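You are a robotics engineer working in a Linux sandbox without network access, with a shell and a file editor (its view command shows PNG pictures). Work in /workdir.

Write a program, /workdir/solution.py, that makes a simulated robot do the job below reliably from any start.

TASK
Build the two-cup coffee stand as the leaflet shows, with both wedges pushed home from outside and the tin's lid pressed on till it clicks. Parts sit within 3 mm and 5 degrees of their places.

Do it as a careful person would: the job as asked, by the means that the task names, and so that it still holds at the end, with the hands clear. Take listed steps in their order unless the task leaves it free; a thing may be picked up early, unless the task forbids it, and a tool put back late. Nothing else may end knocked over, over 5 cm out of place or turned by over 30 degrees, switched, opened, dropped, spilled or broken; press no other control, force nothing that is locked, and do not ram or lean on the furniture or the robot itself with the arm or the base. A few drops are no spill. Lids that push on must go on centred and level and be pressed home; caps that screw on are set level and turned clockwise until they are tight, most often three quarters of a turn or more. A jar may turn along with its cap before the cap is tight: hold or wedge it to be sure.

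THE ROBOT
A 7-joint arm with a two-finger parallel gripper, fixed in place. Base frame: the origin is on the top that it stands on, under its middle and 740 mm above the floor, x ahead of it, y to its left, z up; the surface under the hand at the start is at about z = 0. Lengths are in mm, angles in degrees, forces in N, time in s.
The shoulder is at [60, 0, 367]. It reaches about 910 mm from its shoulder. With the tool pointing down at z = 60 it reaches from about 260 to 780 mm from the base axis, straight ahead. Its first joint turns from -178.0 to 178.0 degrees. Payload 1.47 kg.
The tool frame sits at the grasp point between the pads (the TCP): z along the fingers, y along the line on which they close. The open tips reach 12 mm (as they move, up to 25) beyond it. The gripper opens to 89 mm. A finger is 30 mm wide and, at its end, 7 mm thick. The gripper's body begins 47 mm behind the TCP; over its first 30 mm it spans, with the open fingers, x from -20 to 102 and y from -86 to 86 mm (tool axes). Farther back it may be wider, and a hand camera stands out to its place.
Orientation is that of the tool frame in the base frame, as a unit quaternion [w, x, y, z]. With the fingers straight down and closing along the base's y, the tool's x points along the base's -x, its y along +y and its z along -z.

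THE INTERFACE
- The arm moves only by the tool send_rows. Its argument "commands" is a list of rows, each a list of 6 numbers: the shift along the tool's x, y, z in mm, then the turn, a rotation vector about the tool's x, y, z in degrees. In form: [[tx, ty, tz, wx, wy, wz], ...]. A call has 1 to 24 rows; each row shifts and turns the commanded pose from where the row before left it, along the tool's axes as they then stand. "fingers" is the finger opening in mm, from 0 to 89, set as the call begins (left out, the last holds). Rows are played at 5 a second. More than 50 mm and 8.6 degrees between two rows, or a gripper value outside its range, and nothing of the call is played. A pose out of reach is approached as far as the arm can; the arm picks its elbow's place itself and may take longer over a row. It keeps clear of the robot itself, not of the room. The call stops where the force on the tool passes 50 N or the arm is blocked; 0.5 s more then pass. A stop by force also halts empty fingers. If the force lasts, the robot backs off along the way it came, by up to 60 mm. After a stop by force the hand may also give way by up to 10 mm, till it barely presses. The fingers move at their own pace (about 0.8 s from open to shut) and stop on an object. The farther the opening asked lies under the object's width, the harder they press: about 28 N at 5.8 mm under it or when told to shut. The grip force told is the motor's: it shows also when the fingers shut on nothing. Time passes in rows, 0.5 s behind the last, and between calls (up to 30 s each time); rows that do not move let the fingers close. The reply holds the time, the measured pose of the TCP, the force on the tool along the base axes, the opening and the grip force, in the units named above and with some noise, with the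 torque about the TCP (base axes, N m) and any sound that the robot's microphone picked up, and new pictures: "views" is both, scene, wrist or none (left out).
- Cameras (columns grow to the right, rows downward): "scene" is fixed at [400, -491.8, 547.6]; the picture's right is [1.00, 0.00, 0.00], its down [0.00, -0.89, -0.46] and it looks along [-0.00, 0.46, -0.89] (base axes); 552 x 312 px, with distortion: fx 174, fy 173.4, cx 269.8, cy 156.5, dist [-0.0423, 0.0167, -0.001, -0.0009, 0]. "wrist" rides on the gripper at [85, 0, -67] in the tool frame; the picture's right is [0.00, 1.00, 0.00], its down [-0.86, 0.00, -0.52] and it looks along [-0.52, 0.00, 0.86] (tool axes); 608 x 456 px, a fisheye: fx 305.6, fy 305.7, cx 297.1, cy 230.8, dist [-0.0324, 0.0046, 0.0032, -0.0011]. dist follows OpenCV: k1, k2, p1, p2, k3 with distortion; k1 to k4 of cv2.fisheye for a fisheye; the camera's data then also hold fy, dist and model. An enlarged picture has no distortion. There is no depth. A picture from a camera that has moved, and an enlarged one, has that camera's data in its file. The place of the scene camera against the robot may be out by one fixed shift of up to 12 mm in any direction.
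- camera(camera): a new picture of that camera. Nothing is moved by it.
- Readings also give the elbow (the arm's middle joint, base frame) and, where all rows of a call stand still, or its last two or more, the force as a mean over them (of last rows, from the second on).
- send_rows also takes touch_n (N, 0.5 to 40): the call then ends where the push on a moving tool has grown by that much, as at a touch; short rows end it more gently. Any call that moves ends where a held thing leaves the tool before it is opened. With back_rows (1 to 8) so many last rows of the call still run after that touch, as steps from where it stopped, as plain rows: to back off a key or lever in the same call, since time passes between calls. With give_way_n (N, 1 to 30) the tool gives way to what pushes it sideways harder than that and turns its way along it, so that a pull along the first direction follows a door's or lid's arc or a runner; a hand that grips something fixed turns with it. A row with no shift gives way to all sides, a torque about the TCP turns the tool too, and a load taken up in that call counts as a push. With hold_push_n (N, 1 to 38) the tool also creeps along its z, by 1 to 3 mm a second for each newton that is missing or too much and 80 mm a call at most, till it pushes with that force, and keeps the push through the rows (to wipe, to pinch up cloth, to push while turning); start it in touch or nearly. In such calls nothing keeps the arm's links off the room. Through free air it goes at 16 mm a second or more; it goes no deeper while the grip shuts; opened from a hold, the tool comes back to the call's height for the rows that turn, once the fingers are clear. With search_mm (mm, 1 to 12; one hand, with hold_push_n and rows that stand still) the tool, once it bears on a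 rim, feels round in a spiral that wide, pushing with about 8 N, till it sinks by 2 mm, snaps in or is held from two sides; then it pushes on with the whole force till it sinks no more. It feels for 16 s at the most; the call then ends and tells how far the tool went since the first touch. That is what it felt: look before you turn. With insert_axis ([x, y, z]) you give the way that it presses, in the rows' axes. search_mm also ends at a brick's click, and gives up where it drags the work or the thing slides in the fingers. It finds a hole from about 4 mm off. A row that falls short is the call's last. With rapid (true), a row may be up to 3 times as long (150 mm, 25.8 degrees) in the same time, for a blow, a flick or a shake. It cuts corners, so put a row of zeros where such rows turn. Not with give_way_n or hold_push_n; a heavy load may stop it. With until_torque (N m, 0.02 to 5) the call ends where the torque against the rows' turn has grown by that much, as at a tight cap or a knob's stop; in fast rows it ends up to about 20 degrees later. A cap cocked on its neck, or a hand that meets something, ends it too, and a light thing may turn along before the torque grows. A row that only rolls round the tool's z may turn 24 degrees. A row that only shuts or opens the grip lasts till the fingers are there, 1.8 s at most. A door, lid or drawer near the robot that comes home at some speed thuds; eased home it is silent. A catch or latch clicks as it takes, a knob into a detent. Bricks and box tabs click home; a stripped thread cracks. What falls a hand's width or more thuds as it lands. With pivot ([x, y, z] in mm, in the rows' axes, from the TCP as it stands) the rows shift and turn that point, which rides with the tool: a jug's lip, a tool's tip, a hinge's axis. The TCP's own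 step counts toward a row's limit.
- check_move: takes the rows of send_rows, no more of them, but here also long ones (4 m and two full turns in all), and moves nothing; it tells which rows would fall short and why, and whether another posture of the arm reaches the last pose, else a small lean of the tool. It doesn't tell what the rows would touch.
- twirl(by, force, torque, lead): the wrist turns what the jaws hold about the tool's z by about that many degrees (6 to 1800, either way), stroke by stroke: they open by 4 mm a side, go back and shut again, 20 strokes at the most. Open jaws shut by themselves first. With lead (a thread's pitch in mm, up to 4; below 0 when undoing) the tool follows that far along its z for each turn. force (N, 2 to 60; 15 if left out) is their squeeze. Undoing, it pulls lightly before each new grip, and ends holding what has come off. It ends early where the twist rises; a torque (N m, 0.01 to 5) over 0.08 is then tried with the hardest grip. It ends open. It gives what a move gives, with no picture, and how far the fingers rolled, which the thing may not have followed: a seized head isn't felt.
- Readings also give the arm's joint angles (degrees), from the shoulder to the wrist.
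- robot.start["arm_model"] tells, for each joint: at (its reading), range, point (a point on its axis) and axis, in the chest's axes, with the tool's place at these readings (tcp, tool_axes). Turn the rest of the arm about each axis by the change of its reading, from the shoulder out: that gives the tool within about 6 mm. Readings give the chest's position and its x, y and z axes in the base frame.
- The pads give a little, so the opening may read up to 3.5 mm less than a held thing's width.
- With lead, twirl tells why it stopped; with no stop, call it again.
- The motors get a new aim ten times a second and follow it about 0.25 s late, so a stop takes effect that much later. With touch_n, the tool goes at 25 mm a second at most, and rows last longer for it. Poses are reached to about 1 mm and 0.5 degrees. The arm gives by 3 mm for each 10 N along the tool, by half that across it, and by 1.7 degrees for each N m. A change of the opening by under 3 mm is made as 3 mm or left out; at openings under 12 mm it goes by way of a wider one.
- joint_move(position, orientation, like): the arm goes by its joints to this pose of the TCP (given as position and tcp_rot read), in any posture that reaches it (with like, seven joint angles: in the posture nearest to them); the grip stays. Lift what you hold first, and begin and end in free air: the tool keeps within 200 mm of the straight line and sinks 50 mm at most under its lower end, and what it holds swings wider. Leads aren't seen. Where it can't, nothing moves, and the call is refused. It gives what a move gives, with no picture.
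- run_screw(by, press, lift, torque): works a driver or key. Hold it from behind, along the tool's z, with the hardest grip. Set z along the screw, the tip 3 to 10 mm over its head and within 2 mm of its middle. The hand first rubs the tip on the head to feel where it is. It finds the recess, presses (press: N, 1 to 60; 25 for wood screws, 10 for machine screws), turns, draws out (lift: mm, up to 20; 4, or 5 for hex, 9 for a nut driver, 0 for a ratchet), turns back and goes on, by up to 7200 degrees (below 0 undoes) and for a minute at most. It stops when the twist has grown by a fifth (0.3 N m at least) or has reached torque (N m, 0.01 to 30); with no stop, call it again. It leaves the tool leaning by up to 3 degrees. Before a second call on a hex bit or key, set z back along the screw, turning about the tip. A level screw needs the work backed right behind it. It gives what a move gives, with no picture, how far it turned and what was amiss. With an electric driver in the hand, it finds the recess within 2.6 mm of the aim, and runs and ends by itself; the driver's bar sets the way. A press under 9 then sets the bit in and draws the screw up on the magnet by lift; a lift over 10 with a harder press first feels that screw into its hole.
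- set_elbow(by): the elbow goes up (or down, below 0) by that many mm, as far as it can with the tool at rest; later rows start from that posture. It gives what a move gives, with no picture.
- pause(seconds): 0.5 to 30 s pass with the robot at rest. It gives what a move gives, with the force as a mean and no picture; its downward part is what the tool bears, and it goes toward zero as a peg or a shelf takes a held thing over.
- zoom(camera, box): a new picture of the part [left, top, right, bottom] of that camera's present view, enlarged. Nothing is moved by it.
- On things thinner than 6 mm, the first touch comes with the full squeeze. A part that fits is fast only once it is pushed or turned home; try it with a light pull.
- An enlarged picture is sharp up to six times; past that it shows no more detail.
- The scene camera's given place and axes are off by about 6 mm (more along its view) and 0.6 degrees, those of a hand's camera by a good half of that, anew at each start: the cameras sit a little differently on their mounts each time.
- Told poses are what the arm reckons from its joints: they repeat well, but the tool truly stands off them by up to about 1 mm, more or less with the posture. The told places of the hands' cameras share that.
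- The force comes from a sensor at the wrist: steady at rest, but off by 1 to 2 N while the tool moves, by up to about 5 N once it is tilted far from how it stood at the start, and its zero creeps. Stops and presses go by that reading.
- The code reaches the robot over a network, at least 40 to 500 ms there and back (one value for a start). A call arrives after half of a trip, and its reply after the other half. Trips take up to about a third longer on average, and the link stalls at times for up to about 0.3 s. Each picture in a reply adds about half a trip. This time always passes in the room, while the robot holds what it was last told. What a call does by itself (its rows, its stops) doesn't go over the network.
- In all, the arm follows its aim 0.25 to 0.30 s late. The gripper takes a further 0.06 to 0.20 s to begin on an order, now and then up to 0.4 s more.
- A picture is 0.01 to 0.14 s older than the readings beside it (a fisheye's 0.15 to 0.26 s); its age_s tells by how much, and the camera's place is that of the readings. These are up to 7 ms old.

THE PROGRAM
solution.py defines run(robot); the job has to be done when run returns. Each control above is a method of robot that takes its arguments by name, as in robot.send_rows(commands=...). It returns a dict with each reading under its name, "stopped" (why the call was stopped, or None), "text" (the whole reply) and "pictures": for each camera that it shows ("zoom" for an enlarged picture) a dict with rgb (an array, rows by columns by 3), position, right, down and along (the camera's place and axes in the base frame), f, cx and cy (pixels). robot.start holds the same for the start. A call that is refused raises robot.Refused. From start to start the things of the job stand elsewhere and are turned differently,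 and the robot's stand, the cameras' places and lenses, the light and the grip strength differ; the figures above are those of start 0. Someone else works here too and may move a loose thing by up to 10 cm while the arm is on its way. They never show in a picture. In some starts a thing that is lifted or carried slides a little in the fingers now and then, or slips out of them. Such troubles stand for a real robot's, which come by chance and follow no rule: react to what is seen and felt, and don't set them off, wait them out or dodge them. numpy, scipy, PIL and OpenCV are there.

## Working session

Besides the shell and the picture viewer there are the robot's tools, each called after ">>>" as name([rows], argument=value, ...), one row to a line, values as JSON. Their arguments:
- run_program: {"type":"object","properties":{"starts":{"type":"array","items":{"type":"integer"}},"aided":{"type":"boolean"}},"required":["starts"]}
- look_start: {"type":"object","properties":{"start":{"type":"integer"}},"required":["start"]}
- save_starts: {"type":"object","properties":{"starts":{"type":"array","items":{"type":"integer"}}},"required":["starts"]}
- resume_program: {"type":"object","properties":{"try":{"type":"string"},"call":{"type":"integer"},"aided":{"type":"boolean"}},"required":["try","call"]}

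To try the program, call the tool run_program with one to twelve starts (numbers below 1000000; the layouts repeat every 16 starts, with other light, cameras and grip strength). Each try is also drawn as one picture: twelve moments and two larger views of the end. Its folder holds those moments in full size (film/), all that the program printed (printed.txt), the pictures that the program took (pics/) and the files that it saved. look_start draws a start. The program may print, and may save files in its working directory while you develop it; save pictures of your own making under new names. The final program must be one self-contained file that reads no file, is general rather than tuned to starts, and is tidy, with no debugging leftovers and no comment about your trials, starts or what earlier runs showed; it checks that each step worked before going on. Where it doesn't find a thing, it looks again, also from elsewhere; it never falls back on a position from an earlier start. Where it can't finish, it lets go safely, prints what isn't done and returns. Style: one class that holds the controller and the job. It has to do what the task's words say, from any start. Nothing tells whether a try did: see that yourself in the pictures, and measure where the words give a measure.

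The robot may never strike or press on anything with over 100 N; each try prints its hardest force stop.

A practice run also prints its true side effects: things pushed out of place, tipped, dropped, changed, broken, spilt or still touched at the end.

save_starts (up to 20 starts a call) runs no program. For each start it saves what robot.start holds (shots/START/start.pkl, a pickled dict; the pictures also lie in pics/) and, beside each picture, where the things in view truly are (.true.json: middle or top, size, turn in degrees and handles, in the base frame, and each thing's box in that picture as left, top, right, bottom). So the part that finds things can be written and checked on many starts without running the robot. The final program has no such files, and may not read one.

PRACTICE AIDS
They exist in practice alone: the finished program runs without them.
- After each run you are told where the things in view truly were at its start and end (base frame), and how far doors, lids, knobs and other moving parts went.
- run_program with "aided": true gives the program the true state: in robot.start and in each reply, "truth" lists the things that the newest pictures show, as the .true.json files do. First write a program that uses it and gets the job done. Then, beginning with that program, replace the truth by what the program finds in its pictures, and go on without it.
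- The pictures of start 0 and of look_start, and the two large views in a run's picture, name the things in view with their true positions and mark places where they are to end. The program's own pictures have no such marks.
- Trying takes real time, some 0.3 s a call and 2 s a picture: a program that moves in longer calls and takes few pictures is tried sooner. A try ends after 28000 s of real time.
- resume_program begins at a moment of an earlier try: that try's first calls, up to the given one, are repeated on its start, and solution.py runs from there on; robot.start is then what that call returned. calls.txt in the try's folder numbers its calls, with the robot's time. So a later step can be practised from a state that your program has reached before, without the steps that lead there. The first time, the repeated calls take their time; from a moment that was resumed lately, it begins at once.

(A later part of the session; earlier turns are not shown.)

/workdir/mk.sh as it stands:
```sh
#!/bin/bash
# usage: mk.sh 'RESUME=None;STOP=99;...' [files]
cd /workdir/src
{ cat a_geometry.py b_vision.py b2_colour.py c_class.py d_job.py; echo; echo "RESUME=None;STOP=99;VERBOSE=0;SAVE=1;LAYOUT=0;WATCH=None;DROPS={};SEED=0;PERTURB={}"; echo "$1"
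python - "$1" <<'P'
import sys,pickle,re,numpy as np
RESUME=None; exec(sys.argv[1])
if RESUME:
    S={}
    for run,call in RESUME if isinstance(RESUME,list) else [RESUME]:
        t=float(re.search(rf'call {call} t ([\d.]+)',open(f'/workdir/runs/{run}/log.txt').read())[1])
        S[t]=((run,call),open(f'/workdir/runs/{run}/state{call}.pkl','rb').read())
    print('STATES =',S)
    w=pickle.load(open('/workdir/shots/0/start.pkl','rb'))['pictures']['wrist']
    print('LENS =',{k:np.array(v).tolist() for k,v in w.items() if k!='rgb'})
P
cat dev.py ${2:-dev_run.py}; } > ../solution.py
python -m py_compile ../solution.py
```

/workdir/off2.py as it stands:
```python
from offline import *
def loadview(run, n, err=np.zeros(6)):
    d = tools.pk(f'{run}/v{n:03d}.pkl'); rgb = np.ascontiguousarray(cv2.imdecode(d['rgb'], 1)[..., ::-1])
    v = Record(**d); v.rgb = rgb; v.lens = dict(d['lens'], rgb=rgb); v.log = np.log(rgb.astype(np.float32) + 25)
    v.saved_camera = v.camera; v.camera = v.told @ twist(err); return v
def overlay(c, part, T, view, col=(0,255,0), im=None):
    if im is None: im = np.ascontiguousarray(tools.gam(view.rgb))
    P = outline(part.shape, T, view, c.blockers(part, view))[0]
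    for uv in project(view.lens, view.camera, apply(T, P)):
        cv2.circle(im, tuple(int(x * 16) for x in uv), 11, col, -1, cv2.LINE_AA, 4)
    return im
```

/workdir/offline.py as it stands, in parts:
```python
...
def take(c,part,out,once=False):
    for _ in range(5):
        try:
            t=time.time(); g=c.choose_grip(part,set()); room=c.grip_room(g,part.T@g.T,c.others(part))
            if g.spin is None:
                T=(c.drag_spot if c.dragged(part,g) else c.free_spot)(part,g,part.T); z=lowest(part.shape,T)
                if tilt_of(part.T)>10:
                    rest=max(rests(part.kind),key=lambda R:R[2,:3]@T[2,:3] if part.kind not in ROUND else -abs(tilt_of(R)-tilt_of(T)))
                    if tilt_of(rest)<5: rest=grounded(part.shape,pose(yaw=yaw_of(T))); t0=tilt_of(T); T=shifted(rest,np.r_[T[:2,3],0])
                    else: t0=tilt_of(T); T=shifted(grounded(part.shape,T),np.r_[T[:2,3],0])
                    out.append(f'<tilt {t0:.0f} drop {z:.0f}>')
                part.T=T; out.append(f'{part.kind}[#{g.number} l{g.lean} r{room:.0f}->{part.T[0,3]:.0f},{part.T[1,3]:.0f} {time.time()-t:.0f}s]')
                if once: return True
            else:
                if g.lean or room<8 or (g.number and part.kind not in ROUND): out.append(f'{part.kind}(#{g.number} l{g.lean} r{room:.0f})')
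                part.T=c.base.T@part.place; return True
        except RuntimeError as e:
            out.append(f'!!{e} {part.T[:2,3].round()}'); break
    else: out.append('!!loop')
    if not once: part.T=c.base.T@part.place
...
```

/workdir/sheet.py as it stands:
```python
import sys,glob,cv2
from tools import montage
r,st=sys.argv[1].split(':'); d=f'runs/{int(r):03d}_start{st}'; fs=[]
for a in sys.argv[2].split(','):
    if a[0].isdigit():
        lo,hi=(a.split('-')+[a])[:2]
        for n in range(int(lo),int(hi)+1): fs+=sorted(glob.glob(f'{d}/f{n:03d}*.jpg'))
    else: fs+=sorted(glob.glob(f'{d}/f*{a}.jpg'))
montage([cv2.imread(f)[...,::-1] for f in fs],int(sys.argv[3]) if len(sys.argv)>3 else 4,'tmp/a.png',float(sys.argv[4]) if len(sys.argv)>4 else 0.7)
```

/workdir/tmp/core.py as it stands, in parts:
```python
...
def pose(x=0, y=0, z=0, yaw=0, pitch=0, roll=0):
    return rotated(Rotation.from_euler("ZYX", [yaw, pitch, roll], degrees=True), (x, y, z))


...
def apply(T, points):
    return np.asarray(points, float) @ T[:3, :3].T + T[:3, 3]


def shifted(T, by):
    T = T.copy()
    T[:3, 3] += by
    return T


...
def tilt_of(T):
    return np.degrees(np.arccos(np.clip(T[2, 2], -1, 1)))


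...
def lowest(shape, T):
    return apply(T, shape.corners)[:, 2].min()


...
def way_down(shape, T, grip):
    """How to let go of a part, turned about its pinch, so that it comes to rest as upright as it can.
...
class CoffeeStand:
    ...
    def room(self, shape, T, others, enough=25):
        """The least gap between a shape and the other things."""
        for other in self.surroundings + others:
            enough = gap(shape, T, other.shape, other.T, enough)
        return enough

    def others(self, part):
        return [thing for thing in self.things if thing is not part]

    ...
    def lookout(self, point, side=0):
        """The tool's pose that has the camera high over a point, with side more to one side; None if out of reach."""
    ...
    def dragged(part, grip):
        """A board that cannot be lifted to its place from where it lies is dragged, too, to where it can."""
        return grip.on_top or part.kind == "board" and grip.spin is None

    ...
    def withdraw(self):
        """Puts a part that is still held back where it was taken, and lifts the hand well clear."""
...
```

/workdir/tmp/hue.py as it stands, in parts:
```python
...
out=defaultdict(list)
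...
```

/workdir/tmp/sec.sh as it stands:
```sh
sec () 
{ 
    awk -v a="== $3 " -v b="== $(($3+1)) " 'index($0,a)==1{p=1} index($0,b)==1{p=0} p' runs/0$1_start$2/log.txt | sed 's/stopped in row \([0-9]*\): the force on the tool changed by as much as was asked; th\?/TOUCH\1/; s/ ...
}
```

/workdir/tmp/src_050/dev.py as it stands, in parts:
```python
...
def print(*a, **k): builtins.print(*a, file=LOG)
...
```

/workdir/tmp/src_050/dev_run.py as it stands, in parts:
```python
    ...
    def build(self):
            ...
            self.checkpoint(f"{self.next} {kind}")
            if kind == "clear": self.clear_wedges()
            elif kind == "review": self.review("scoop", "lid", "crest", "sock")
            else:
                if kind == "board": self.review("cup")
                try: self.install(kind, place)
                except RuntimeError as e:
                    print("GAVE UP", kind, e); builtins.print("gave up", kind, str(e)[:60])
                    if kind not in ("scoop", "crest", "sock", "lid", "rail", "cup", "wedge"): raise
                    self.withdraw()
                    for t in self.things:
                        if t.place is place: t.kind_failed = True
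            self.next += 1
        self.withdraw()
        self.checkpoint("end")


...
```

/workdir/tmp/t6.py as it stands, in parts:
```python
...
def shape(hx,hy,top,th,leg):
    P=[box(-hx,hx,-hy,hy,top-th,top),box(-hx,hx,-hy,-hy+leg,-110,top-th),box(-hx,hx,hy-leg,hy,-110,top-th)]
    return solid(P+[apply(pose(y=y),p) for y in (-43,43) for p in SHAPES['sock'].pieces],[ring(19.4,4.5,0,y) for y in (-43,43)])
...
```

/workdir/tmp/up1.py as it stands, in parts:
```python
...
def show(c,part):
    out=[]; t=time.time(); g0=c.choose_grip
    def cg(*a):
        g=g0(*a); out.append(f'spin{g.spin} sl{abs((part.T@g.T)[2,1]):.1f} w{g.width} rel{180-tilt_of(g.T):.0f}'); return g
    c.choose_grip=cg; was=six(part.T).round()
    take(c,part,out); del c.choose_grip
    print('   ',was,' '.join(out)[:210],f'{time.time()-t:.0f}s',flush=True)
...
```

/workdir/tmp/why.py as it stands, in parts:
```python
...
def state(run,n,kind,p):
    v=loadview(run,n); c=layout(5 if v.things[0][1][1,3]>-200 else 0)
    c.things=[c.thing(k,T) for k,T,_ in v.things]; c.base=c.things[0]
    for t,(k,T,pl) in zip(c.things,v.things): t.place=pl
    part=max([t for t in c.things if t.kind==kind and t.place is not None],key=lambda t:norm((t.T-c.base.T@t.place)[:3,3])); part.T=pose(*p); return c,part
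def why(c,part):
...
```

View /workdir/tmp/a.png

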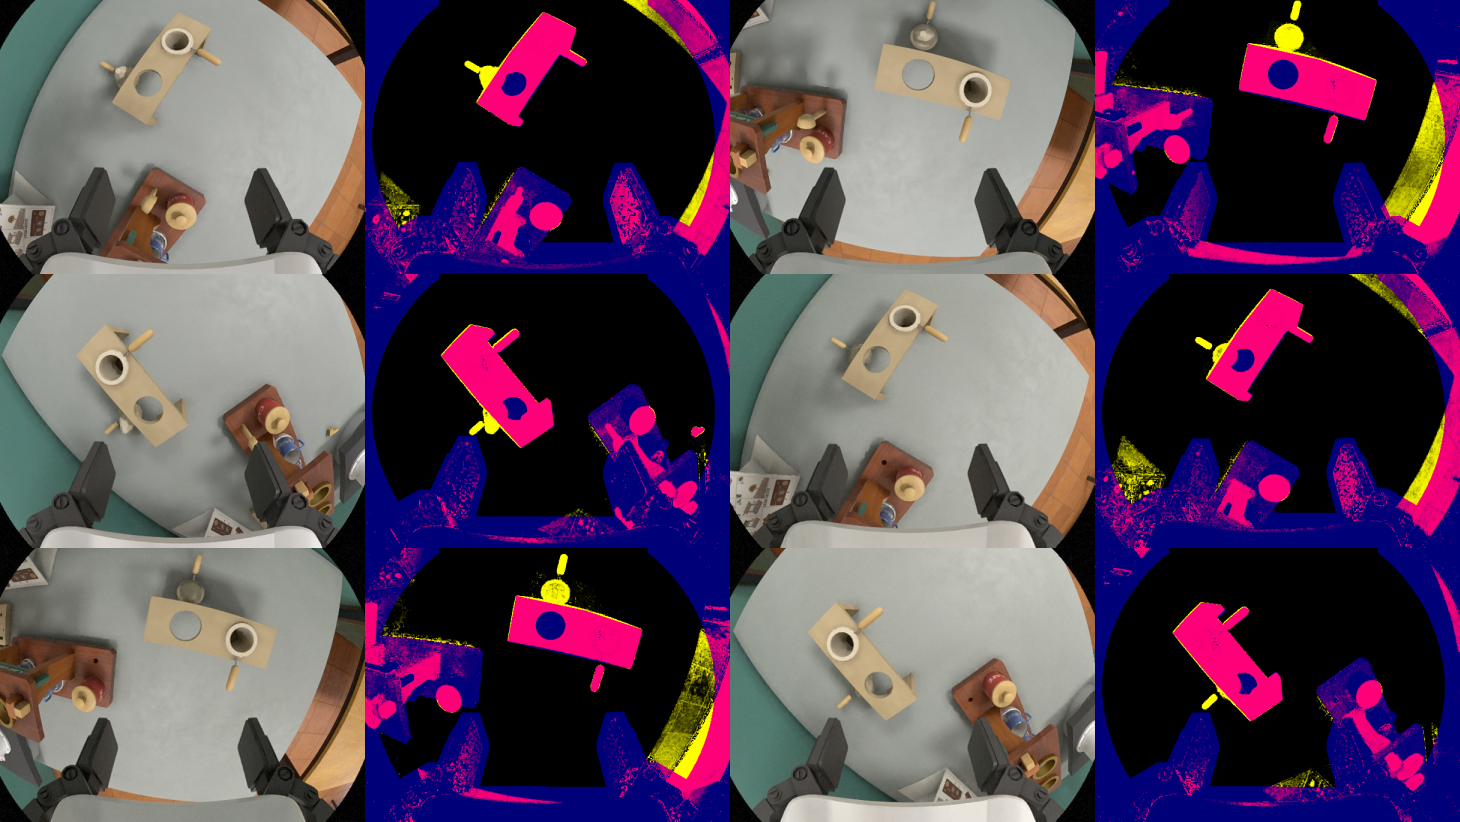

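```bash
cd /workdir && cat > tmp/t5.py <<'E'
import sys; sys.path.insert(0,'/workdir'); sys.path.insert(0,'/workdir/tmp')
from why import *
from up1 import show
for mid,pitch in (([556,-539,50],171),([537,-542,56],163)):
    c,part=state('runs/050_start29',199,'sock',[0,0,0]); T=pose(pitch=pitch); part.T=shifted(T,mid-apply(T,part.shape.middle)); print(lowest(part.shape,part.T),c.room(part.shape,part.T,c.others(part)))
    print([c.lookout(np.array(mid,float),s) is not None for s in (40,-40,100,-100,0,150,-150)])
    why(c,part); show(c,part)
E
(python offline.py > tmp/off.txt 2>&1 &) ; sleep 3; python tmp/t5.py; PYTHONPATH=/workdir python tmp/cover2.py sock 3; sleep 100; cat tmp/off.txt | cut -c1-220
```

```text
-0.0018425318572070637 18.751339651473202
[True, True, True, True, True, True, True]
[-60.   0.   9.] 12 leaflet and wall 28
[-60.   0.   9.] 12 self 20
[-60.   0.   9.] 12 sock rack 4
[-58.   0.   9.] 12 leaflet and wall 14
[-58.   0.   9.] 12 self 10
[-58.   0.   9.] 12 sock rack 2
[  0.   0. -66.] 30 OK 8
[  0.   0. -66.] 30 reach 10
[  0.   0. -66.] 30 self 192
[  0.   0. -66.] 30 sock 1
[  0.   0. -66.] 30 sock rack 99
[  0.   0. -66.] 30 way 2
[0. 0. 2.] 54 leaflet and wall 40
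[0. 0. 2.] 54 self 70
[0. 0. 2.] 54 sock 2
[0. 0. 2.] 54 sock rack 18
    [ 536. -539.    8.  180.    9.  180.] spinNone sl0.0 w30 rel177 <tilt 114 drop 0> sock[#833 l-12 r8->275,-639 12s] spinNone sl0.0 w54 rel114 <tilt 49 drop 0> sock[#364 l0 r25->252,-567 15s] spin0 sl0.0 w12 rel0 sock(#26 l0 r25) 27s
0.35837941929460015 -0.19755671251080287
[True, True, True, True, True, True, True]
[-60.   0.   9.] 12 leaflet and wall 26
[-60.   0.   9.] 12 reach 2
[-60.   0.   9.] 12 self 20
[-60.   0.   9.] 12 sock rack 4
[-58.   0.   9.] 12 OK 3
[-58.   0.   9.] 12 floor 2
[-58.   0.   9.] 12 leaflet and wall 91
[-58.   0.   9.] 12 reach 5
[-58.   0.   9.] 12 self 37
[-58.   0.   9.] 12 sock 4
[-58.   0.   9.] 12 sock rack 40
[  0.   0. -66.] 30 self 186
[  0.   0. -66.] 30 sock 3
[  0.   0. -66.] 30 sock rack 123
[0. 0. 2.] 54 leaflet and wall 23
[0. 0. 2.] 54 reach 6
[0. 0. 2.] 54 self 43
[0. 0. 2.] 54 sock rack 6
    [ 523. -542.   12.  180.   17.  180.] spinNone sl0.2 w12 rel164 <tilt 115 drop 0> sock[#222 l-12 r5->363,-519 11s] spinNone sl0.1 w12 rel115 <tilt 80 drop 0> sock[#0 l0 r8->348,-604 17s] spinNone sl0.1 w12 rel80 <tilt 80 drop 0> sock[#0 l0 r10->285 46s
0 wedge[#512 l30 r3->117,-530 2s] wedge[#0 l0 r12->181,-410 1s] board[#2 l25 r25->250,140 0s] collar[#215 l-38 r19->300,-560 8s] sock(#1 l-12 r7) 16s
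1 wedge[#506 l22 r16->119,-550 1s] wedge[#0 l0 r23->197,-410 2s] board[#2 l25 r21->260,140 0s] sock(#1 l-12 r7) 8s
2 wedge[#24 l38 r10->174,-411 0s] wedge[#0 l0 r17->239,-510 0s] board[#2 l25 r23->260,130 0s] collar[#157 l-12 r25->200,-600 2s] collar[#79 l-12 r25->160,-600 2s] sock(#1 l-12 r7) 10s
3 wedge[#24 l38 r8->176,-391 0s] wedge[#0 l0 r17->215,-509 0s] board[#2 l25 r25->250,150 0s] collar[#105 l-12 r25->200,-600 1s] collar[#293 l-38 r9->300,-560 7s] sock(#1 l-12 r7) 16s
4 wedge[#24 l38 r10->282,-490 0s] wedge[#39 l0 r4->163,-410 2s] board[#2 l25 r25->270,120 0s] collar[#159 l-22 r15->260,-580 3s] collar[#157 l-12 r25->200,-600 2s] sock(#1 l-12 r7) 13s
5 wedge[#213 l30 r14->294,-392 1s] wedge[#78 l0 r13->220,-490 0s] board[#2 l25 r25->230,230 1s] sock(#2 l12 r11) 8s
6 wedge[#6 l12 r4->280,-490 1s] board[#2 l25 r25->260,140 0s] collar[#157 l-12 r9->260,-580 2s] collar[#157 l-12 r25->200,-600 1s] sock(#1 l-12 r7) 11s
7 wedge[#494 l0 r17->280,-490 0s] wedge[#0 l0 r18->120,-410 1s] board[#2 l25 r25->250,170 0s] collar[#107 l-22 r25->260,-580 2s] sock(#1 l-12 r7) 9s
8 wedge[#213 l30 r18->176,-391 1s] wedge[#0 l0 r16->238,-510 0s] collar[#287 l-12 r16->260,-580 2s] collar[#157 l-12 r25->200,-600 1s] sock(#1 l-12 r7) 9s
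9 wedge[#51 l22 r10->265,-491 1s] board[#2 l25 r25->250,150 1s] collar[#159 l-22 r15->260,-580 2s] collar[#105 l-12 r25->200,-600 1s] sock(#1 l-12 r7) 9s
10 wedge[#506 l22 r11->121,-390 0s] wedge[#0 l0 r17->277,-510 0s] board[#2 l25 r25->250,150 0s] collar[#291 l-30 r15->260,-580 5s] collar[#53 l-12 r25->180,-600 1s] sock(#1 l-12 r7) 12s
11 wedge[#12 l22 r11->132,-394 0s] wedge[#0 l0 r15->260,-510 0s] board[#2 l25 r25->260,140 0s] collar[#157 l-12 r25->260,-580 2s] sock(#1 l-12 r7) 7s
12 wedge[#512 l30 r9->124,-391 0s] wedge[#39 l0 r18->83,-510 0s] board[#2 l25 r25->250,170 0s] collar[#157 l-12 r25->200,-600 2s] sock(#1 l-12 r7) 7s
13 wedge[#512 l30 r11->190,-399 3s] board[#2 l25 r25->260,130 0s] wedge(#39 l0 r25) collar[#79 l-12 r25->200,-600 1s] sock(#1 l-12 r7) 9s
14 wedge[#24 l38 r6->180,-390 0s] wedge[#51 l22 r13->211,-505 0s] board[#2 l25 r25->250,150 0s] collar[#105 l-12 r25->180,-600 1s] collar[#159 l-22 r12->260,-580 2s] sock(#1 l-12 r7) 9s
15 wedge[#207 l22 r13->179,-390 1s] wedge[#0 l0 r15->199,-510 0s] board[#2 l25 r24->240,160 0s] collar[#157 l-12 r25->180,-600 1s] sock(#1 l-12 r7) 7sTraceback (most recent call last):
  File "/workdir/tmp/cover2.py", line 1, in <module>
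    from offline import *
  File "/workdir/offline.py", line 4, in <module>
    from core import *
  File "/workdir/tmp/core.py", line 11, in <module>
    import cv2
ModuleNotFoundError: No module named 'cv2'
```

```bash
cd /workdir && python - <<'E'
s=open('offline.py').read()
i=s.index("                    rest=max(rests"); j=s.index("                    out.append(f'<tilt")
s=s[:i]+"""                    t0=tilt_of(T)
                    if not c.dragged(part,g): a,_,r=way_down(part.shape,part.T,g); T=T@inv(a)@r
"""+s[j:].replace("<tilt {t0:.0f} drop","<tilt {t0:.0f}>{tilt_of(T):.0f} drop")
open('offline.py','w').write(s)
E
sed -i 's/\[:210\]/[:420]/' tmp/up1.py tmp/cover2.py; sed -i 's/why(c,part); show/show/' tmp/t5.py; (python tmp/t5.py > tmp/o5.txt &); sleep 3; PYTHONPATH=/workdir:$PYTHONPATH python tmp/cover2.py sock 3; cat tmp/o5.txt
```

```text
sock rest 0 down [-0.29 -0.94 -0.2 ] h 17.4
    [ 353. -488.] 15 spinNone sl0.1 w12 <tilt 79>79 drop 0> sock[#299 l0 r25->323,-564 7s] spin0 sl0.0 w54 sock(#435 l30 r25) 8s
    [ 136. -162.] -31 spin0 sl0.0 w54 sock(#435 l30 r19) 0s
    [ 457. -160.] 1 spin0 sl0.0 w54 sock(#435 l30 r3) 1s
sock rest 1 down [-0.29  0.94 -0.2 ] h 17.4
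    [ 173. -248.] -127 spinNone sl0.0 w54 <tilt 79>79 drop 0> sock[#457 l12 r14->164,-425 8s] spin0 sl0.3 w12 sock(#104 l0 r25) 8s
    [ 159. -150.] -77 spinNone sl0.5 w54 <tilt 79>79 drop 0> sock[#489 l38 r1->140,-419 6s] spin0 sl0.3 w12 sock(#104 l0 r25) 6s
    [ 248. -560.] 162 spin0 sl0.3 w12 sock(#105 l-12 r25) 0s
sock rest 2 down [ 0.13  0.97 -0.2 ] h 18.5
    [ 272. -531.] 33 spin0 sl0.3 w12 sock(#104 l0 r25) 0s
    [ 333. -471.] -118 spin0 sl0.4 w54 sock(#456 l-12 r9) 0s
    [200. -85.] 131 spin0 sl0.3 w12 sock(#106 l12 r4) 0s
sock rest 3 down [ 0.13 -0.97 -0.2 ] h 18.5
    [ 167. -273.] -26 spin0 sl0.4 w54 sock(#437 l38 r9) 3s
    [ 462. -374.] -87 spinNone sl0.2 w12 <tilt 79>79 drop 0> sock[#130 l0 r5->329,-571 7s] spin0 sl0.0 w54 sock(#435 l30 r25) 8s
    [ 456. -581.] -98 spin0 sl0.4 w54 sock(#439 l46 r14) 1s
sock rest 4 down [ 0.54  0.82 -0.2 ] h 19.7
    [182. -66.] -40 spin0 sl0.4 w12 sock(#91 l0 r24) 0s
    [ 144. -211.] -139 spin0 sl0.2 w12 sock(#262 l12 r20) 0s
    [ 140. -218.] 6 spinNone sl0.4 w12 <tilt 79>79 drop 0> sock[#299 l0 r3->142,-425 7s] spin0 sl0.2 w12 sock(#104 l0 r25) 8s
sock rest 5 down [ 0.54 -0.82 -0.2 ] h 19.7
    [ 153. -145.] 24 spin20 sl0.6 w12 sock(#340 l12 r10) 2s
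    [ 327. -495.] 87 spin0 sl0.6 w12 sock(#192 l46 r3) 2s
    [ 466. -428.] -161 spin20 sl0.4 w12 sock(#327 l12 r9) 2s
sock rest 6 down [ 0.82  0.54 -0.2 ] h 20.5
    [ 133. -431.] 28 spin0 sl0.2 w12 sock(#91 l0 r25) 0s
    [ 358. -486.] -107 spin0 sl0.1 w12 sock(#264 l22 r12) 0s
    [ 460. -574.] -49 spinNone sl0.1 w30 <tilt 79>79 drop 0> sock[#869 l-54 r10->356,-585 8s] spin0 sl0.2 w12 sock(#247 l0 r7) 8s
sock rest 7 down [ 0.82 -0.54 -0.2 ] h 20.5
    [ 151. -422.] 155 spin0 sl0.3 w54 sock(#668 l-30 r25) 3s
    [ 238. -488.] -49 spin0 sl0.5 w12 sock(#2 l12 r25) 0s
    [ 438. -344.] 124 spin0 sl0.5 w12 sock(#352 l-12 r7) 2s
sock rest 8 down [ 0.97  0.13 -0.2 ] h 20.8
    [ 438. -163.] -120 spin0 sl0.2 w12 sock(#199 l22 r10) 1s
    [ 332. -534.] -171 spin0 sl0.1 w12 sock(#2 l12 r25) 0s
    [ 313. -597.] -7 spin0 sl0.1 w12 sock(#2 l12 r22) 0s
sock rest 10 down [0.15 0.01 0.99] h 50.1
sock rest 11 down [-0.   -0.41  0.91] h 52.5
sock rest 12 down [0.   0.41 0.91] h 52.5
-0.0018425318572070637 18.751339651473202
[True, True, True, True, True, True, True]
    [ 536. -539.    8.  180.    9.  180.] spinNone sl0.0 w30 rel177 <tilt 114>49 drop 0> sock[#833 l-12 r8->314,-570 10s] spin0 sl0.0 w12 rel37 sock(#28 l12 r25) 11s
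0.35837941929460015 -0.19755671251080287
[True, True, True, True, True, True, True]
    [ 523. -542.   12.  180.   17.  180.] spinNone sl0.2 w12 rel164 <tilt 115>77 drop 0> sock[#222 l-12 r5->356,-516 11s] spin0 sl0.1 w12 rel67 sock(#249 l12 r25) 11s
```

```bash
cd /workdir && awk 'length>120{print FILENAME": "FNR}' src/[a-d]_*.py src/b2*.py; python - <<'E'
s=open('/workdir/src/dev_run.py').read()
s=s.replace('''if kind not in ("scoop", "crest", "sock", "lid", "rail", "cup", "wedge"): raise''','''if kind not in ("scoop", "crest", "sock", "lid", "rail", "cup", "wedge", "collar"): self.withdraw(); raise''')
open('/workdir/src/dev_run.py','w').write(s)
E
./mk.sh 'SEED=3;DROPS=["tin|cup|lid","scoop","upright|board|dish","rail","wedge|collar","crest","sock"]'
```

```text
(no output)
```

>>> run_program(starts=[48,49,50,51,52,53], aided=true)

```text
start 48: the program ran to its end; ended at 1898 s after 1010 calls; force stops 0; side effects: cf wedge0 is still touched; picture: runs/051_start48/film.png
truly, at the start (base frame, mm): drip dish middle [319.0, -499.0, 8.0], turned -92.0 degrees; enamel cup middle [89.0, -437.0, 29.0], turned -98.0 degrees; stand upright middle [440.0, 195.0, 116.0], turned -90.0 degrees; locking wedge middle [166.0, -117.0, 12.0], turned -71.0 degrees; brass collar middle [174.0, -677.0, 11.0], turned -53.0 degrees; flannel coffee sock middle [433.0, -542.0, 72.0], turned -90.0 degrees; drip dish middle [320.0, -595.0, 8.0], turned -90.0 degrees; enamel cup middle [221.0, -531.0, 29.0], turned -107.0 degrees; stand upright middle [440.0, 130.0, 116.0], turned -90.0 degrees; locking wedge middle [204.0, -253.0, 12.0], turned 97.0 degrees; brass collar middle [359.0, -718.0, 11.0], turned -63.0 degrees; flannel coffee sock middle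 [433.0, -628.0, 72.0], turned -90.0 degrees; name rail middle [375.0, 95.0, 36.0], turned -90.0 degrees; stand top board middle [226.0, 75.0, 7.0], turned -103.0 degrees; painted crest middle [445.0, 55.0, 42.0], turned -90.0 degrees; wooden coffee scoop middle [448.0, -17.0, 62.0], turned -90.0 degrees
truly, at the end (base frame, mm): enamel cup middle [286.0, -170.0, 57.0], turned -90.0 degrees; stand upright middle [337.0, -115.0, 120.0], turned -90.0 degrees; locking wedge middle [143.0, -659.0, 7.0], turned -76.0 degrees; brass collar middle [176.0, -674.0, 11.0], turned -56.0 degrees; flannel coffee sock middle [433.0, -542.0, 72.0], turned -90.0 degrees; drip dish middle [297.0, -261.0, 32.0], turned -37.0 degrees; enamel cup middle [286.0, -261.0, 57.0], turned -89.0 degrees; stand upright middle [337.0, -315.0, 120.0], turned -90.0 degrees; locking wedge middle [119.0, -560.0, 12.0], turned 67.0 degrees; brass collar middle [359.0, -718.0, 11.0], turned -63.0 degrees; flannel coffee sock middle [433.0, -628.0, 72.0], turned -90.0 degrees; name rail middle [353.0, -215.0, 164.0], turned -90.0 degrees; stand top board middle [312.0, -215.0, 195.0], turned -90.0 degrees; painted crest middle [445.0, 55.0, 42.0], turned -90.0 degrees; wooden coffee scoop middle [358.0, -376.0, 66.0], turned -91.0 degrees; small coffee tin middle [292.0, -377.0, 51.0], turned -43.0 degrees
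trouble 272 the tin slipped out of the fingers
trouble 334 the scoop slipped out of the fingers
trouble 604 the rail slipped out of the fingers
trouble 728 the board slipped out of the fingers
trouble 797 the wedge slipped out of the fingers
trouble 905 the wedge slipped out of the fingers
trouble 934 the wedge slipped out of the fingers
trouble 957 the wedge slipped out of the fingers
trouble 986 the wedge slipped out of the fingers
gave up wedge the wedge slipped out of the fingers
FAILED at 12 1010 RuntimeError('a move ended early: stopped in row 1: the held thing left the tool; the commanded pose is now the measured one')

start 49: the program ran to its end; ended at 2491 s after 1396 calls; force stops 0; side effects: none; picture: runs/051_start49/film.png
truly, at the start (base frame, mm): drip dish middle [321.0, -502.0, 8.0], turned -84.0 degrees; enamel cup middle [95.0, -457.0, 29.0], turned -95.0 degrees; stand upright middle [440.0, 195.0, 116.0], turned -90.0 degrees; locking wedge middle [150.0, -154.0, 12.0], turned -82.0 degrees; brass collar middle [113.0, -679.0, 11.0], turned -62.0 degrees; flannel coffee sock middle [433.0, -542.0, 72.0], turned -90.0 degrees; drip dish middle [324.0, -641.0, 8.0], turned -82.0 degrees; enamel cup middle [222.0, -508.0, 29.0], turned -97.0 degrees; stand upright middle [440.0, 130.0, 116.0], turned -90.0 degrees; locking wedge middle [196.0, -317.0, 12.0], turned 74.0 degrees; brass collar middle [225.0, -610.0, 11.0], turned -79.0 degrees; flannel coffee sock middle [433.0, -628.0, 72.0], turned -90.0 degrees; name rail middle [375.0, 95.0, 36.0], turned -90.0 degrees; stand top board middle [200.0, 83.0, 7.0], turned -81.0 degrees; painted crest middle [445.0, 55.0, 42.0], turned -90.0 degrees; wooden coffee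 scoop middle [448.0, -17.0, 62.0], turned -90.0 degrees
truly, at the end (base frame, mm): stand upright middle [337.0, -115.0, 120.0], turned -90.0 degrees; locking wedge middle [328.0, -115.0, 215.0], turned -91.0 degrees; brass collar middle [296.0, -260.0, 200.0], turned -136.0 degrees; flannel coffee sock middle [271.0, -172.0, 173.0], turned -85.0 degrees; stand upright middle [337.0, -315.0, 120.0], turned -90.0 degrees; locking wedge middle [328.0, -315.0, 215.0], turned 90.0 degrees; brass collar middle [297.0, -170.0, 200.0], turned 85.0 degrees; flannel coffee sock middle [270.0, -260.0, 173.0], turned -90.0 degrees; stand top board middle [313.0, -215.0, 195.0], turned -90.0 degrees; painted crest middle [351.0, -215.0, 220.0], turned -90.0 degrees; wooden coffee scoop middle [358.0, -376.0, 66.0], turned -90.0 degrees; small coffee tin middle [292.0, -376.0, 51.0], turned -89.0 degrees; coffee tin lid middle [292.0, -376.0, 90.0], turned -90.0 degrees; coffee stand base middle [315.0, -250.0, 14.0], turned -90.0 degrees
trouble 271 the tin slipped out of the fingers
trouble 308 the tin does not go home
trouble 348 the scoop slipped out of the fingers
trouble 495 the upright slipped out of the fingers
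trouble 622 the rail slipped out of the fingers
trouble 861 the crest slipped out of the fingers
trouble 920 the collar slipped out of the fingers
trouble 1010 the sock slipped out of the fingers
trouble 1062 the sock slipped out of the fingers

start 50: the program ran to its end; ended at 4982 s after 1788 calls; force stops 0; side effects: cf crest on the floor; picture: runs/051_start50/film.png
truly, at the start (base frame, mm): drip dish middle [293.0, -504.0, 8.0], turned -81.0 degrees; enamel cup middle [82.0, -439.0, 29.0], turned -86.0 degrees; stand upright middle [440.0, 195.0, 116.0], turned -90.0 degrees; locking wedge middle [88.0, -182.0, 12.0], turned -57.0 degrees; brass collar middle [157.0, -723.0, 11.0], turned -81.0 degrees; flannel coffee sock middle [433.0, -542.0, 72.0], turned -90.0 degrees; drip dish middle [300.0, -629.0, 8.0], turned -81.0 degrees; enamel cup middle [141.0, -593.0, 29.0], turned -113.0 degrees; stand upright middle [440.0, 130.0, 116.0], turned -90.0 degrees; locking wedge middle [200.0, -306.0, 12.0], turned 86.0 degrees; brass collar middle [270.0, -722.0, 11.0], turned -87.0 degrees; flannel coffee sock middle [433.0, -628.0, 72.0], turned -90.0 degrees; name rail middle [375.0, 95.0, 36.0], turned -90.0 degrees; stand top board middle [206.0, 70.0, 7.0], turned -92.0 degrees; painted crest middle [445.0, 55.0, 42.0], turned -90.0 degrees; wooden coffee scoop middle [448.0, -17.0, 62.0], turned -90.0 degrees
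truly, at the end (base frame, mm): drip dish middle [297.0, -170.0, 32.0], turned -75.0 degrees; enamel cup middle [285.0, -170.0, 57.0], turned -90.0 degrees; stand upright middle [338.0, -115.0, 120.0], turned -90.0 degrees; locking wedge middle [328.0, -314.0, 215.0], turned 90.0 degrees; brass collar middle [298.0, -260.0, 200.0], turned -55.0 degrees; flannel coffee sock middle [272.0, -169.0, 173.0], turned -90.0 degrees; drip dish middle [298.0, -261.0, 32.0], turned -53.0 degrees; enamel cup middle [286.0, -260.0, 57.0], turned -91.0 degrees; stand upright middle [337.0, -315.0, 120.0], turned -90.0 degrees; locking wedge middle [329.0, -116.0, 215.0], turned -90.0 degrees; brass collar middle [298.0, -170.0, 200.0], turned 59.0 degrees; flannel coffee sock middle [271.0, -260.0, 173.0], turned -90.0 degrees; name rail middle [353.0, -215.0, 164.0], turned -90.0 degrees; stand top board middle [313.0, -215.0, 195.0], turned -90.0 degrees; wooden coffee scoop middle [358.0, -376.0, 66.0], turned -91.0 degrees; small coffee tin middle [292.0, -377.0, 51.0], turned -90.0 degrees
trouble 95 the dish slipped out of the fingers
trouble 237 the cup slipped out of the fingers
trouble 405 the scoop slipped out of the fingers
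trouble 562 the rail slipped out of the fingers
trouble 675 the wedge slipped out of the fingers
trouble 890 the crest slipped out of the fingers
trouble 1026 the crest is nowhere to be seen
trouble 1138 the crest is nowhere to be seen
trouble 1262 the crest is nowhere to be seen
trouble 1393 the crest is nowhere to be seen
gave up crest the crest is nowhere to be seen
trouble 1651 the sock slipped out of the fingers

start 51: the program ran to its end; ended at 2834 s after 1353 calls; force stops 0; side effects: none; picture: runs/051_start51/film.png
truly, at the start (base frame, mm): drip dish middle [300.0, -479.0, 8.0], turned -98.0 degrees; enamel cup middle [88.0, -462.0, 29.0], turned -67.0 degrees; stand upright middle [440.0, 195.0, 116.0], turned -90.0 degrees; locking wedge middle [123.0, -173.0, 12.0], turned -68.0 degrees; brass collar middle [233.0, -695.0, 11.0], turned -86.0 degrees; flannel coffee sock middle [433.0, -542.0, 72.0], turned -90.0 degrees; drip dish middle [251.0, -589.0, 8.0], turned -106.0 degrees; enamel cup middle [121.0, -567.0, 29.0], turned -98.0 degrees; stand upright middle [440.0, 130.0, 116.0], turned -90.0 degrees; locking wedge middle [186.0, -195.0, 12.0], turned 61.0 degrees; brass collar middle [375.0, -719.0, 11.0], turned -104.0 degrees; flannel coffee sock middle [433.0, -628.0, 72.0], turned -90.0 degrees; name rail middle [375.0, 95.0, 36.0], turned -90.0 degrees; stand top board middle [234.0, 112.0, 7.0], turned -105.0 degrees; painted crest middle [445.0, 55.0, 42.0], turned -90.0 degrees; wooden coffee scoop middle [448.0, -17.0, 62.0], turned -90.0 degrees
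truly, at the end (base frame, mm): stand upright middle [337.0, -115.0, 120.0], turned -90.0 degrees; locking wedge middle [328.0, -314.0, 215.0], turned 89.0 degrees; brass collar middle [297.0, -170.0, 200.0], turned -75.0 degrees; flannel coffee sock middle [271.0, -171.0, 173.0], turned -90.0 degrees; stand upright middle [337.0, -315.0, 120.0], turned -91.0 degrees; locking wedge middle [328.0, -116.0, 215.0], turned -90.0 degrees; brass collar middle [298.0, -261.0, 200.0], turned 15.0 degrees; flannel coffee sock middle [271.0, -261.0, 173.0], turned -90.0 degrees; stand top board middle [313.0, -215.0, 195.0], turned -90.0 degrees; painted crest middle [352.0, -216.0, 220.0], turned -90.0 degrees; wooden coffee scoop middle [357.0, -376.0, 66.0], turned -90.0 degrees; small coffee tin middle [292.0, -377.0, 51.0], turned -98.0 degrees; coffee tin lid middle [292.0, -377.0, 90.0], turned -45.0 degrees; coffee stand base middle [315.0, -250.0, 14.0], turned -90.0 degrees
trouble 308 the tin does not go home
trouble 348 the scoop slipped out of the fingers
trouble 434 the lid slipped out of the fingers
trouble 453 the lid slipped out of the fingers
trouble 506 the upright slipped out of the fingers
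trouble 639 the upright does not go in
trouble 684 the rail slipped out of the fingers
trouble 896 the crest slipped out of the fingers
trouble 981 the collar slipped out of the fingers
trouble 1159 the sock slipped out of the fingers

start 52: the program ran to its end; ended at 372 s after 242 calls; force stops 0; side effects: none; picture: runs/051_start52/film.png
truly, at the start (base frame, mm): drip dish middle [292.0, -509.0, 8.0], turned -89.0 degrees; enamel cup middle [161.0, -476.0, 29.0], turned -110.0 degrees; stand upright middle [440.0, 195.0, 116.0], turned -90.0 degrees; locking wedge middle [131.0, -173.0, 12.0], turned -73.0 degrees; brass collar middle [214.0, -725.0, 11.0], turned -113.0 degrees; flannel coffee sock middle [433.0, -542.0, 72.0], turned -90.0 degrees; drip dish middle [307.0, -600.0, 8.0], turned -97.0 degrees; enamel cup middle [180.0, -594.0, 29.0], turned -81.0 degrees; stand upright middle [440.0, 130.0, 116.0], turned -90.0 degrees; locking wedge middle [183.0, -182.0, 12.0], turned 108.0 degrees; brass collar middle [312.0, -721.0, 11.0], turned -102.0 degrees; flannel coffee sock middle [433.0, -628.0, 72.0], turned -90.0 degrees; name rail middle [375.0, 95.0, 36.0], turned -90.0 degrees; stand top board middle [241.0, 97.0, 7.0], turned -86.0 degrees; painted crest middle [445.0, 55.0, 42.0], turned -90.0 degrees; wooden coffee scoop middle [448.0, -17.0, 62.0], turned -90.0 degrees
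truly, at the end (base frame, mm): drip dish middle [297.0, -170.0, 32.0], turned -92.0 degrees; enamel cup middle [161.0, -476.0, 29.0], turned -110.0 degrees; locking wedge middle [131.0, -173.0, 12.0], turned -73.0 degrees; brass collar middle [214.0, -725.0, 11.0], turned -113.0 degrees; flannel coffee sock middle [433.0, -542.0, 72.0], turned -90.0 degrees; drip dish middle [298.0, -261.0, 32.0], turned -96.0 degrees; enamel cup middle [180.0, -594.0, 29.0], turned -81.0 degrees; locking wedge middle [130.0, -106.0, 12.0], turned 99.0 degrees; brass collar middle [312.0, -721.0, 11.0], turned -102.0 degrees; flannel coffee sock middle [433.0, -628.0, 72.0], turned -90.0 degrees; name rail middle [375.0, 95.0, 36.0], turned -90.0 degrees; stand top board middle [241.0, 97.0, 7.0], turned -86.0 degrees; painted crest middle [445.0, 55.0, 42.0], turned -90.0 degrees; wooden coffee scoop middle [448.0, -17.0, 62.0], turned -90.0 degrees; small coffee tin middle [201.0, -374.0, 31.0], turned -87.0 degrees; coffee tin lid middle [152.0, -287.0, 14.0], turned -113.0 degrees
trouble 172 the hand has no room to take the wedge
trouble 186 the hand has no room to take the wedge
trouble 200 the hand has no room to take the wedge
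trouble 214 the hand has no room to take the wedge
trouble 228 the hand has no room to take the wedge
FAILED at 2 242 RuntimeError('the hand has no room to take the wedge')

start 53: the program ran to its end; ended at 3051 s after 1668 calls; force stops 0; side effects: none; picture: runs/051_start53/film.png
truly, at the start (base frame, mm): drip dish middle [314.0, -381.0, 8.0], turned -102.0 degrees; enamel cup middle [172.0, -382.0, 29.0], turned -75.0 degrees; stand upright middle [440.0, 295.0, 116.0], turned -90.0 degrees; locking wedge middle [181.0, -31.0, 12.0], turned -86.0 degrees; brass collar middle [229.0, -626.0, 11.0], turned -103.0 degrees; flannel coffee sock middle [433.0, -442.0, 72.0], turned -90.0 degrees; drip dish middle [279.0, -478.0, 8.0], turned -88.0 degrees; enamel cup middle [129.0, -475.0, 29.0], turned -102.0 degrees; stand upright middle [440.0, 230.0, 116.0], turned -90.0 degrees; locking wedge middle [219.0, -174.0, 12.0], turned 89.0 degrees; brass collar middle [330.0, -613.0, 11.0], turned -111.0 degrees; flannel coffee sock middle [433.0, -528.0, 72.0], turned -90.0 degrees; name rail middle [375.0, 195.0, 36.0], turned -90.0 degrees; stand top board middle [217.0, 198.0, 7.0], turned -115.0 degrees; painted crest middle [445.0, 155.0, 42.0], turned -90.0 degrees; wooden coffee scoop middle [448.0, 83.0, 62.0], turned -90.0 degrees
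truly, at the end (base frame, mm): enamel cup middle [285.0, -70.0, 57.0], turned -90.0 degrees; stand upright middle [337.0, -15.0, 120.0], turned -90.0 degrees; locking wedge middle [328.0, -214.0, 215.0], turned 90.0 degrees; brass collar middle [297.0, -159.0, 200.0], turned -74.0 degrees; flannel coffee sock middle [270.0, -68.0, 173.0], turned -89.0 degrees; drip dish middle [296.0, -159.0, 32.0], turned -90.0 degrees; enamel cup middle [286.0, -160.0, 57.0], turned -90.0 degrees; stand upright middle [337.0, -215.0, 120.0], turned -90.0 degrees; locking wedge middle [328.0, -15.0, 215.0], turned -90.0 degrees; brass collar middle [297.0, -69.0, 200.0], turned -23.0 degrees; flannel coffee sock middle [270.0, -158.0, 173.0], turned -90.0 degrees; name rail middle [334.0, 204.0, 22.0], turned -107.0 degrees; stand top board middle [312.0, -115.0, 195.0], turned -90.0 degrees; painted crest middle [351.0, -114.0, 220.0], turned -90.0 degrees; wooden coffee scoop middle [136.0, -414.0, 6.0], turned 75.0 degrees; small coffee tin middle [291.0, -277.0, 51.0], turned -71.0 degrees
trouble 92 the dish slipped out of the fingers
trouble 326 the scoop slipped out of the fingers
trouble 471 the scoop does not go home
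trouble 493 the scoop does not go home
trouble 515 the scoop does not go home
trouble 537 the scoop does not go home
gave up scoop the scoop does not go home
trouble 614 the lid slipped out of the fingers
trouble 820 the rail slipped out of the fingers
trouble 877 there is no free spot for the rail
trouble 882 there is no free spot for the rail
trouble 886 there is no free spot for the rail
trouble 890 there is no free spot for the rail
gave up rail there is no free spot for the rail
trouble 974 the board slipped out of the fingers
trouble 1038 the board slipped out of the fingers
trouble 1099 the wedge slipped out of the fingers
trouble 1309 the crest slipped out of the fingers
trouble 1434 the sock slipped out of the fingers
```

```bash
cd /workdir && source tmp/sec.sh; sec 51 52 2 12 170; python sheet.py 51:52 42-48 4 0.55
```

```text
== 2 clear: call 136 t 211.9 cpu 52
 grip wedge #78 lean 0 yaw -162 spin None room 6.0
 v40 wedge ok 0.99 at [ 185.8 -191.7 0. 107.8 -0. 0. ] d [-4.4 0.5 0. 0. -0. -0.4] TRUE[ 0.3 -0.1 0.1] y0 t0/0
 v41 wedge MISS 0.00 at [ 185.8 -191.7 0. 107.8 -0. 0. ] d [ 0. 0. 0. -0. 0. -0.] TRUE[-51.7 8.9 0.1] y179 t0/0
FIND AGAIN wedge [ 185.82 -191.66 0. 107.75 -0. 0. ] near [ 182.71 -181.94 11.9 ]
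 REFUSED joint_move it found no way there; nothing moved [ 214. -191. 285.] [-51. -46. -0. 161. -0. 65. -35.]
 REFUSED joint_move it found no way there; nothing moved [ 179. -214. 285.] [-61. -46. -0. 161. -0. 65. 35.]
 make_out v[42, 43] wedge at [ 183. -182. 12.] 1 -> 0.00 [ 185.8 -191.7 0. 107.8 -0. 0. ] TRUE[-51.7 8.9 0.1] y179 t0/0 cpu 1
 REFUSED joint_move it found no way there; nothing moved [ 218. -166. 285.] [-46. -50. -0. 163. -0. 67. -32.]
 REFUSED joint_move it found no way there; nothing moved [ 238. -148. 285.] [-40. -50. -0. 163. -0. 67. -85.]
 make_out v[45, 46] wedge at [ 135. -104. 6.] 308 -> 0.91 [ 130.8 -115.8 0.1 98.6 -0.5 0.2] TRUE[ 0.7 -0.2 -0.1] y0 t0/1 cpu 8
FOUND [ 130.77 -115.8 0.07 98.63 -0.48 0.23]
```

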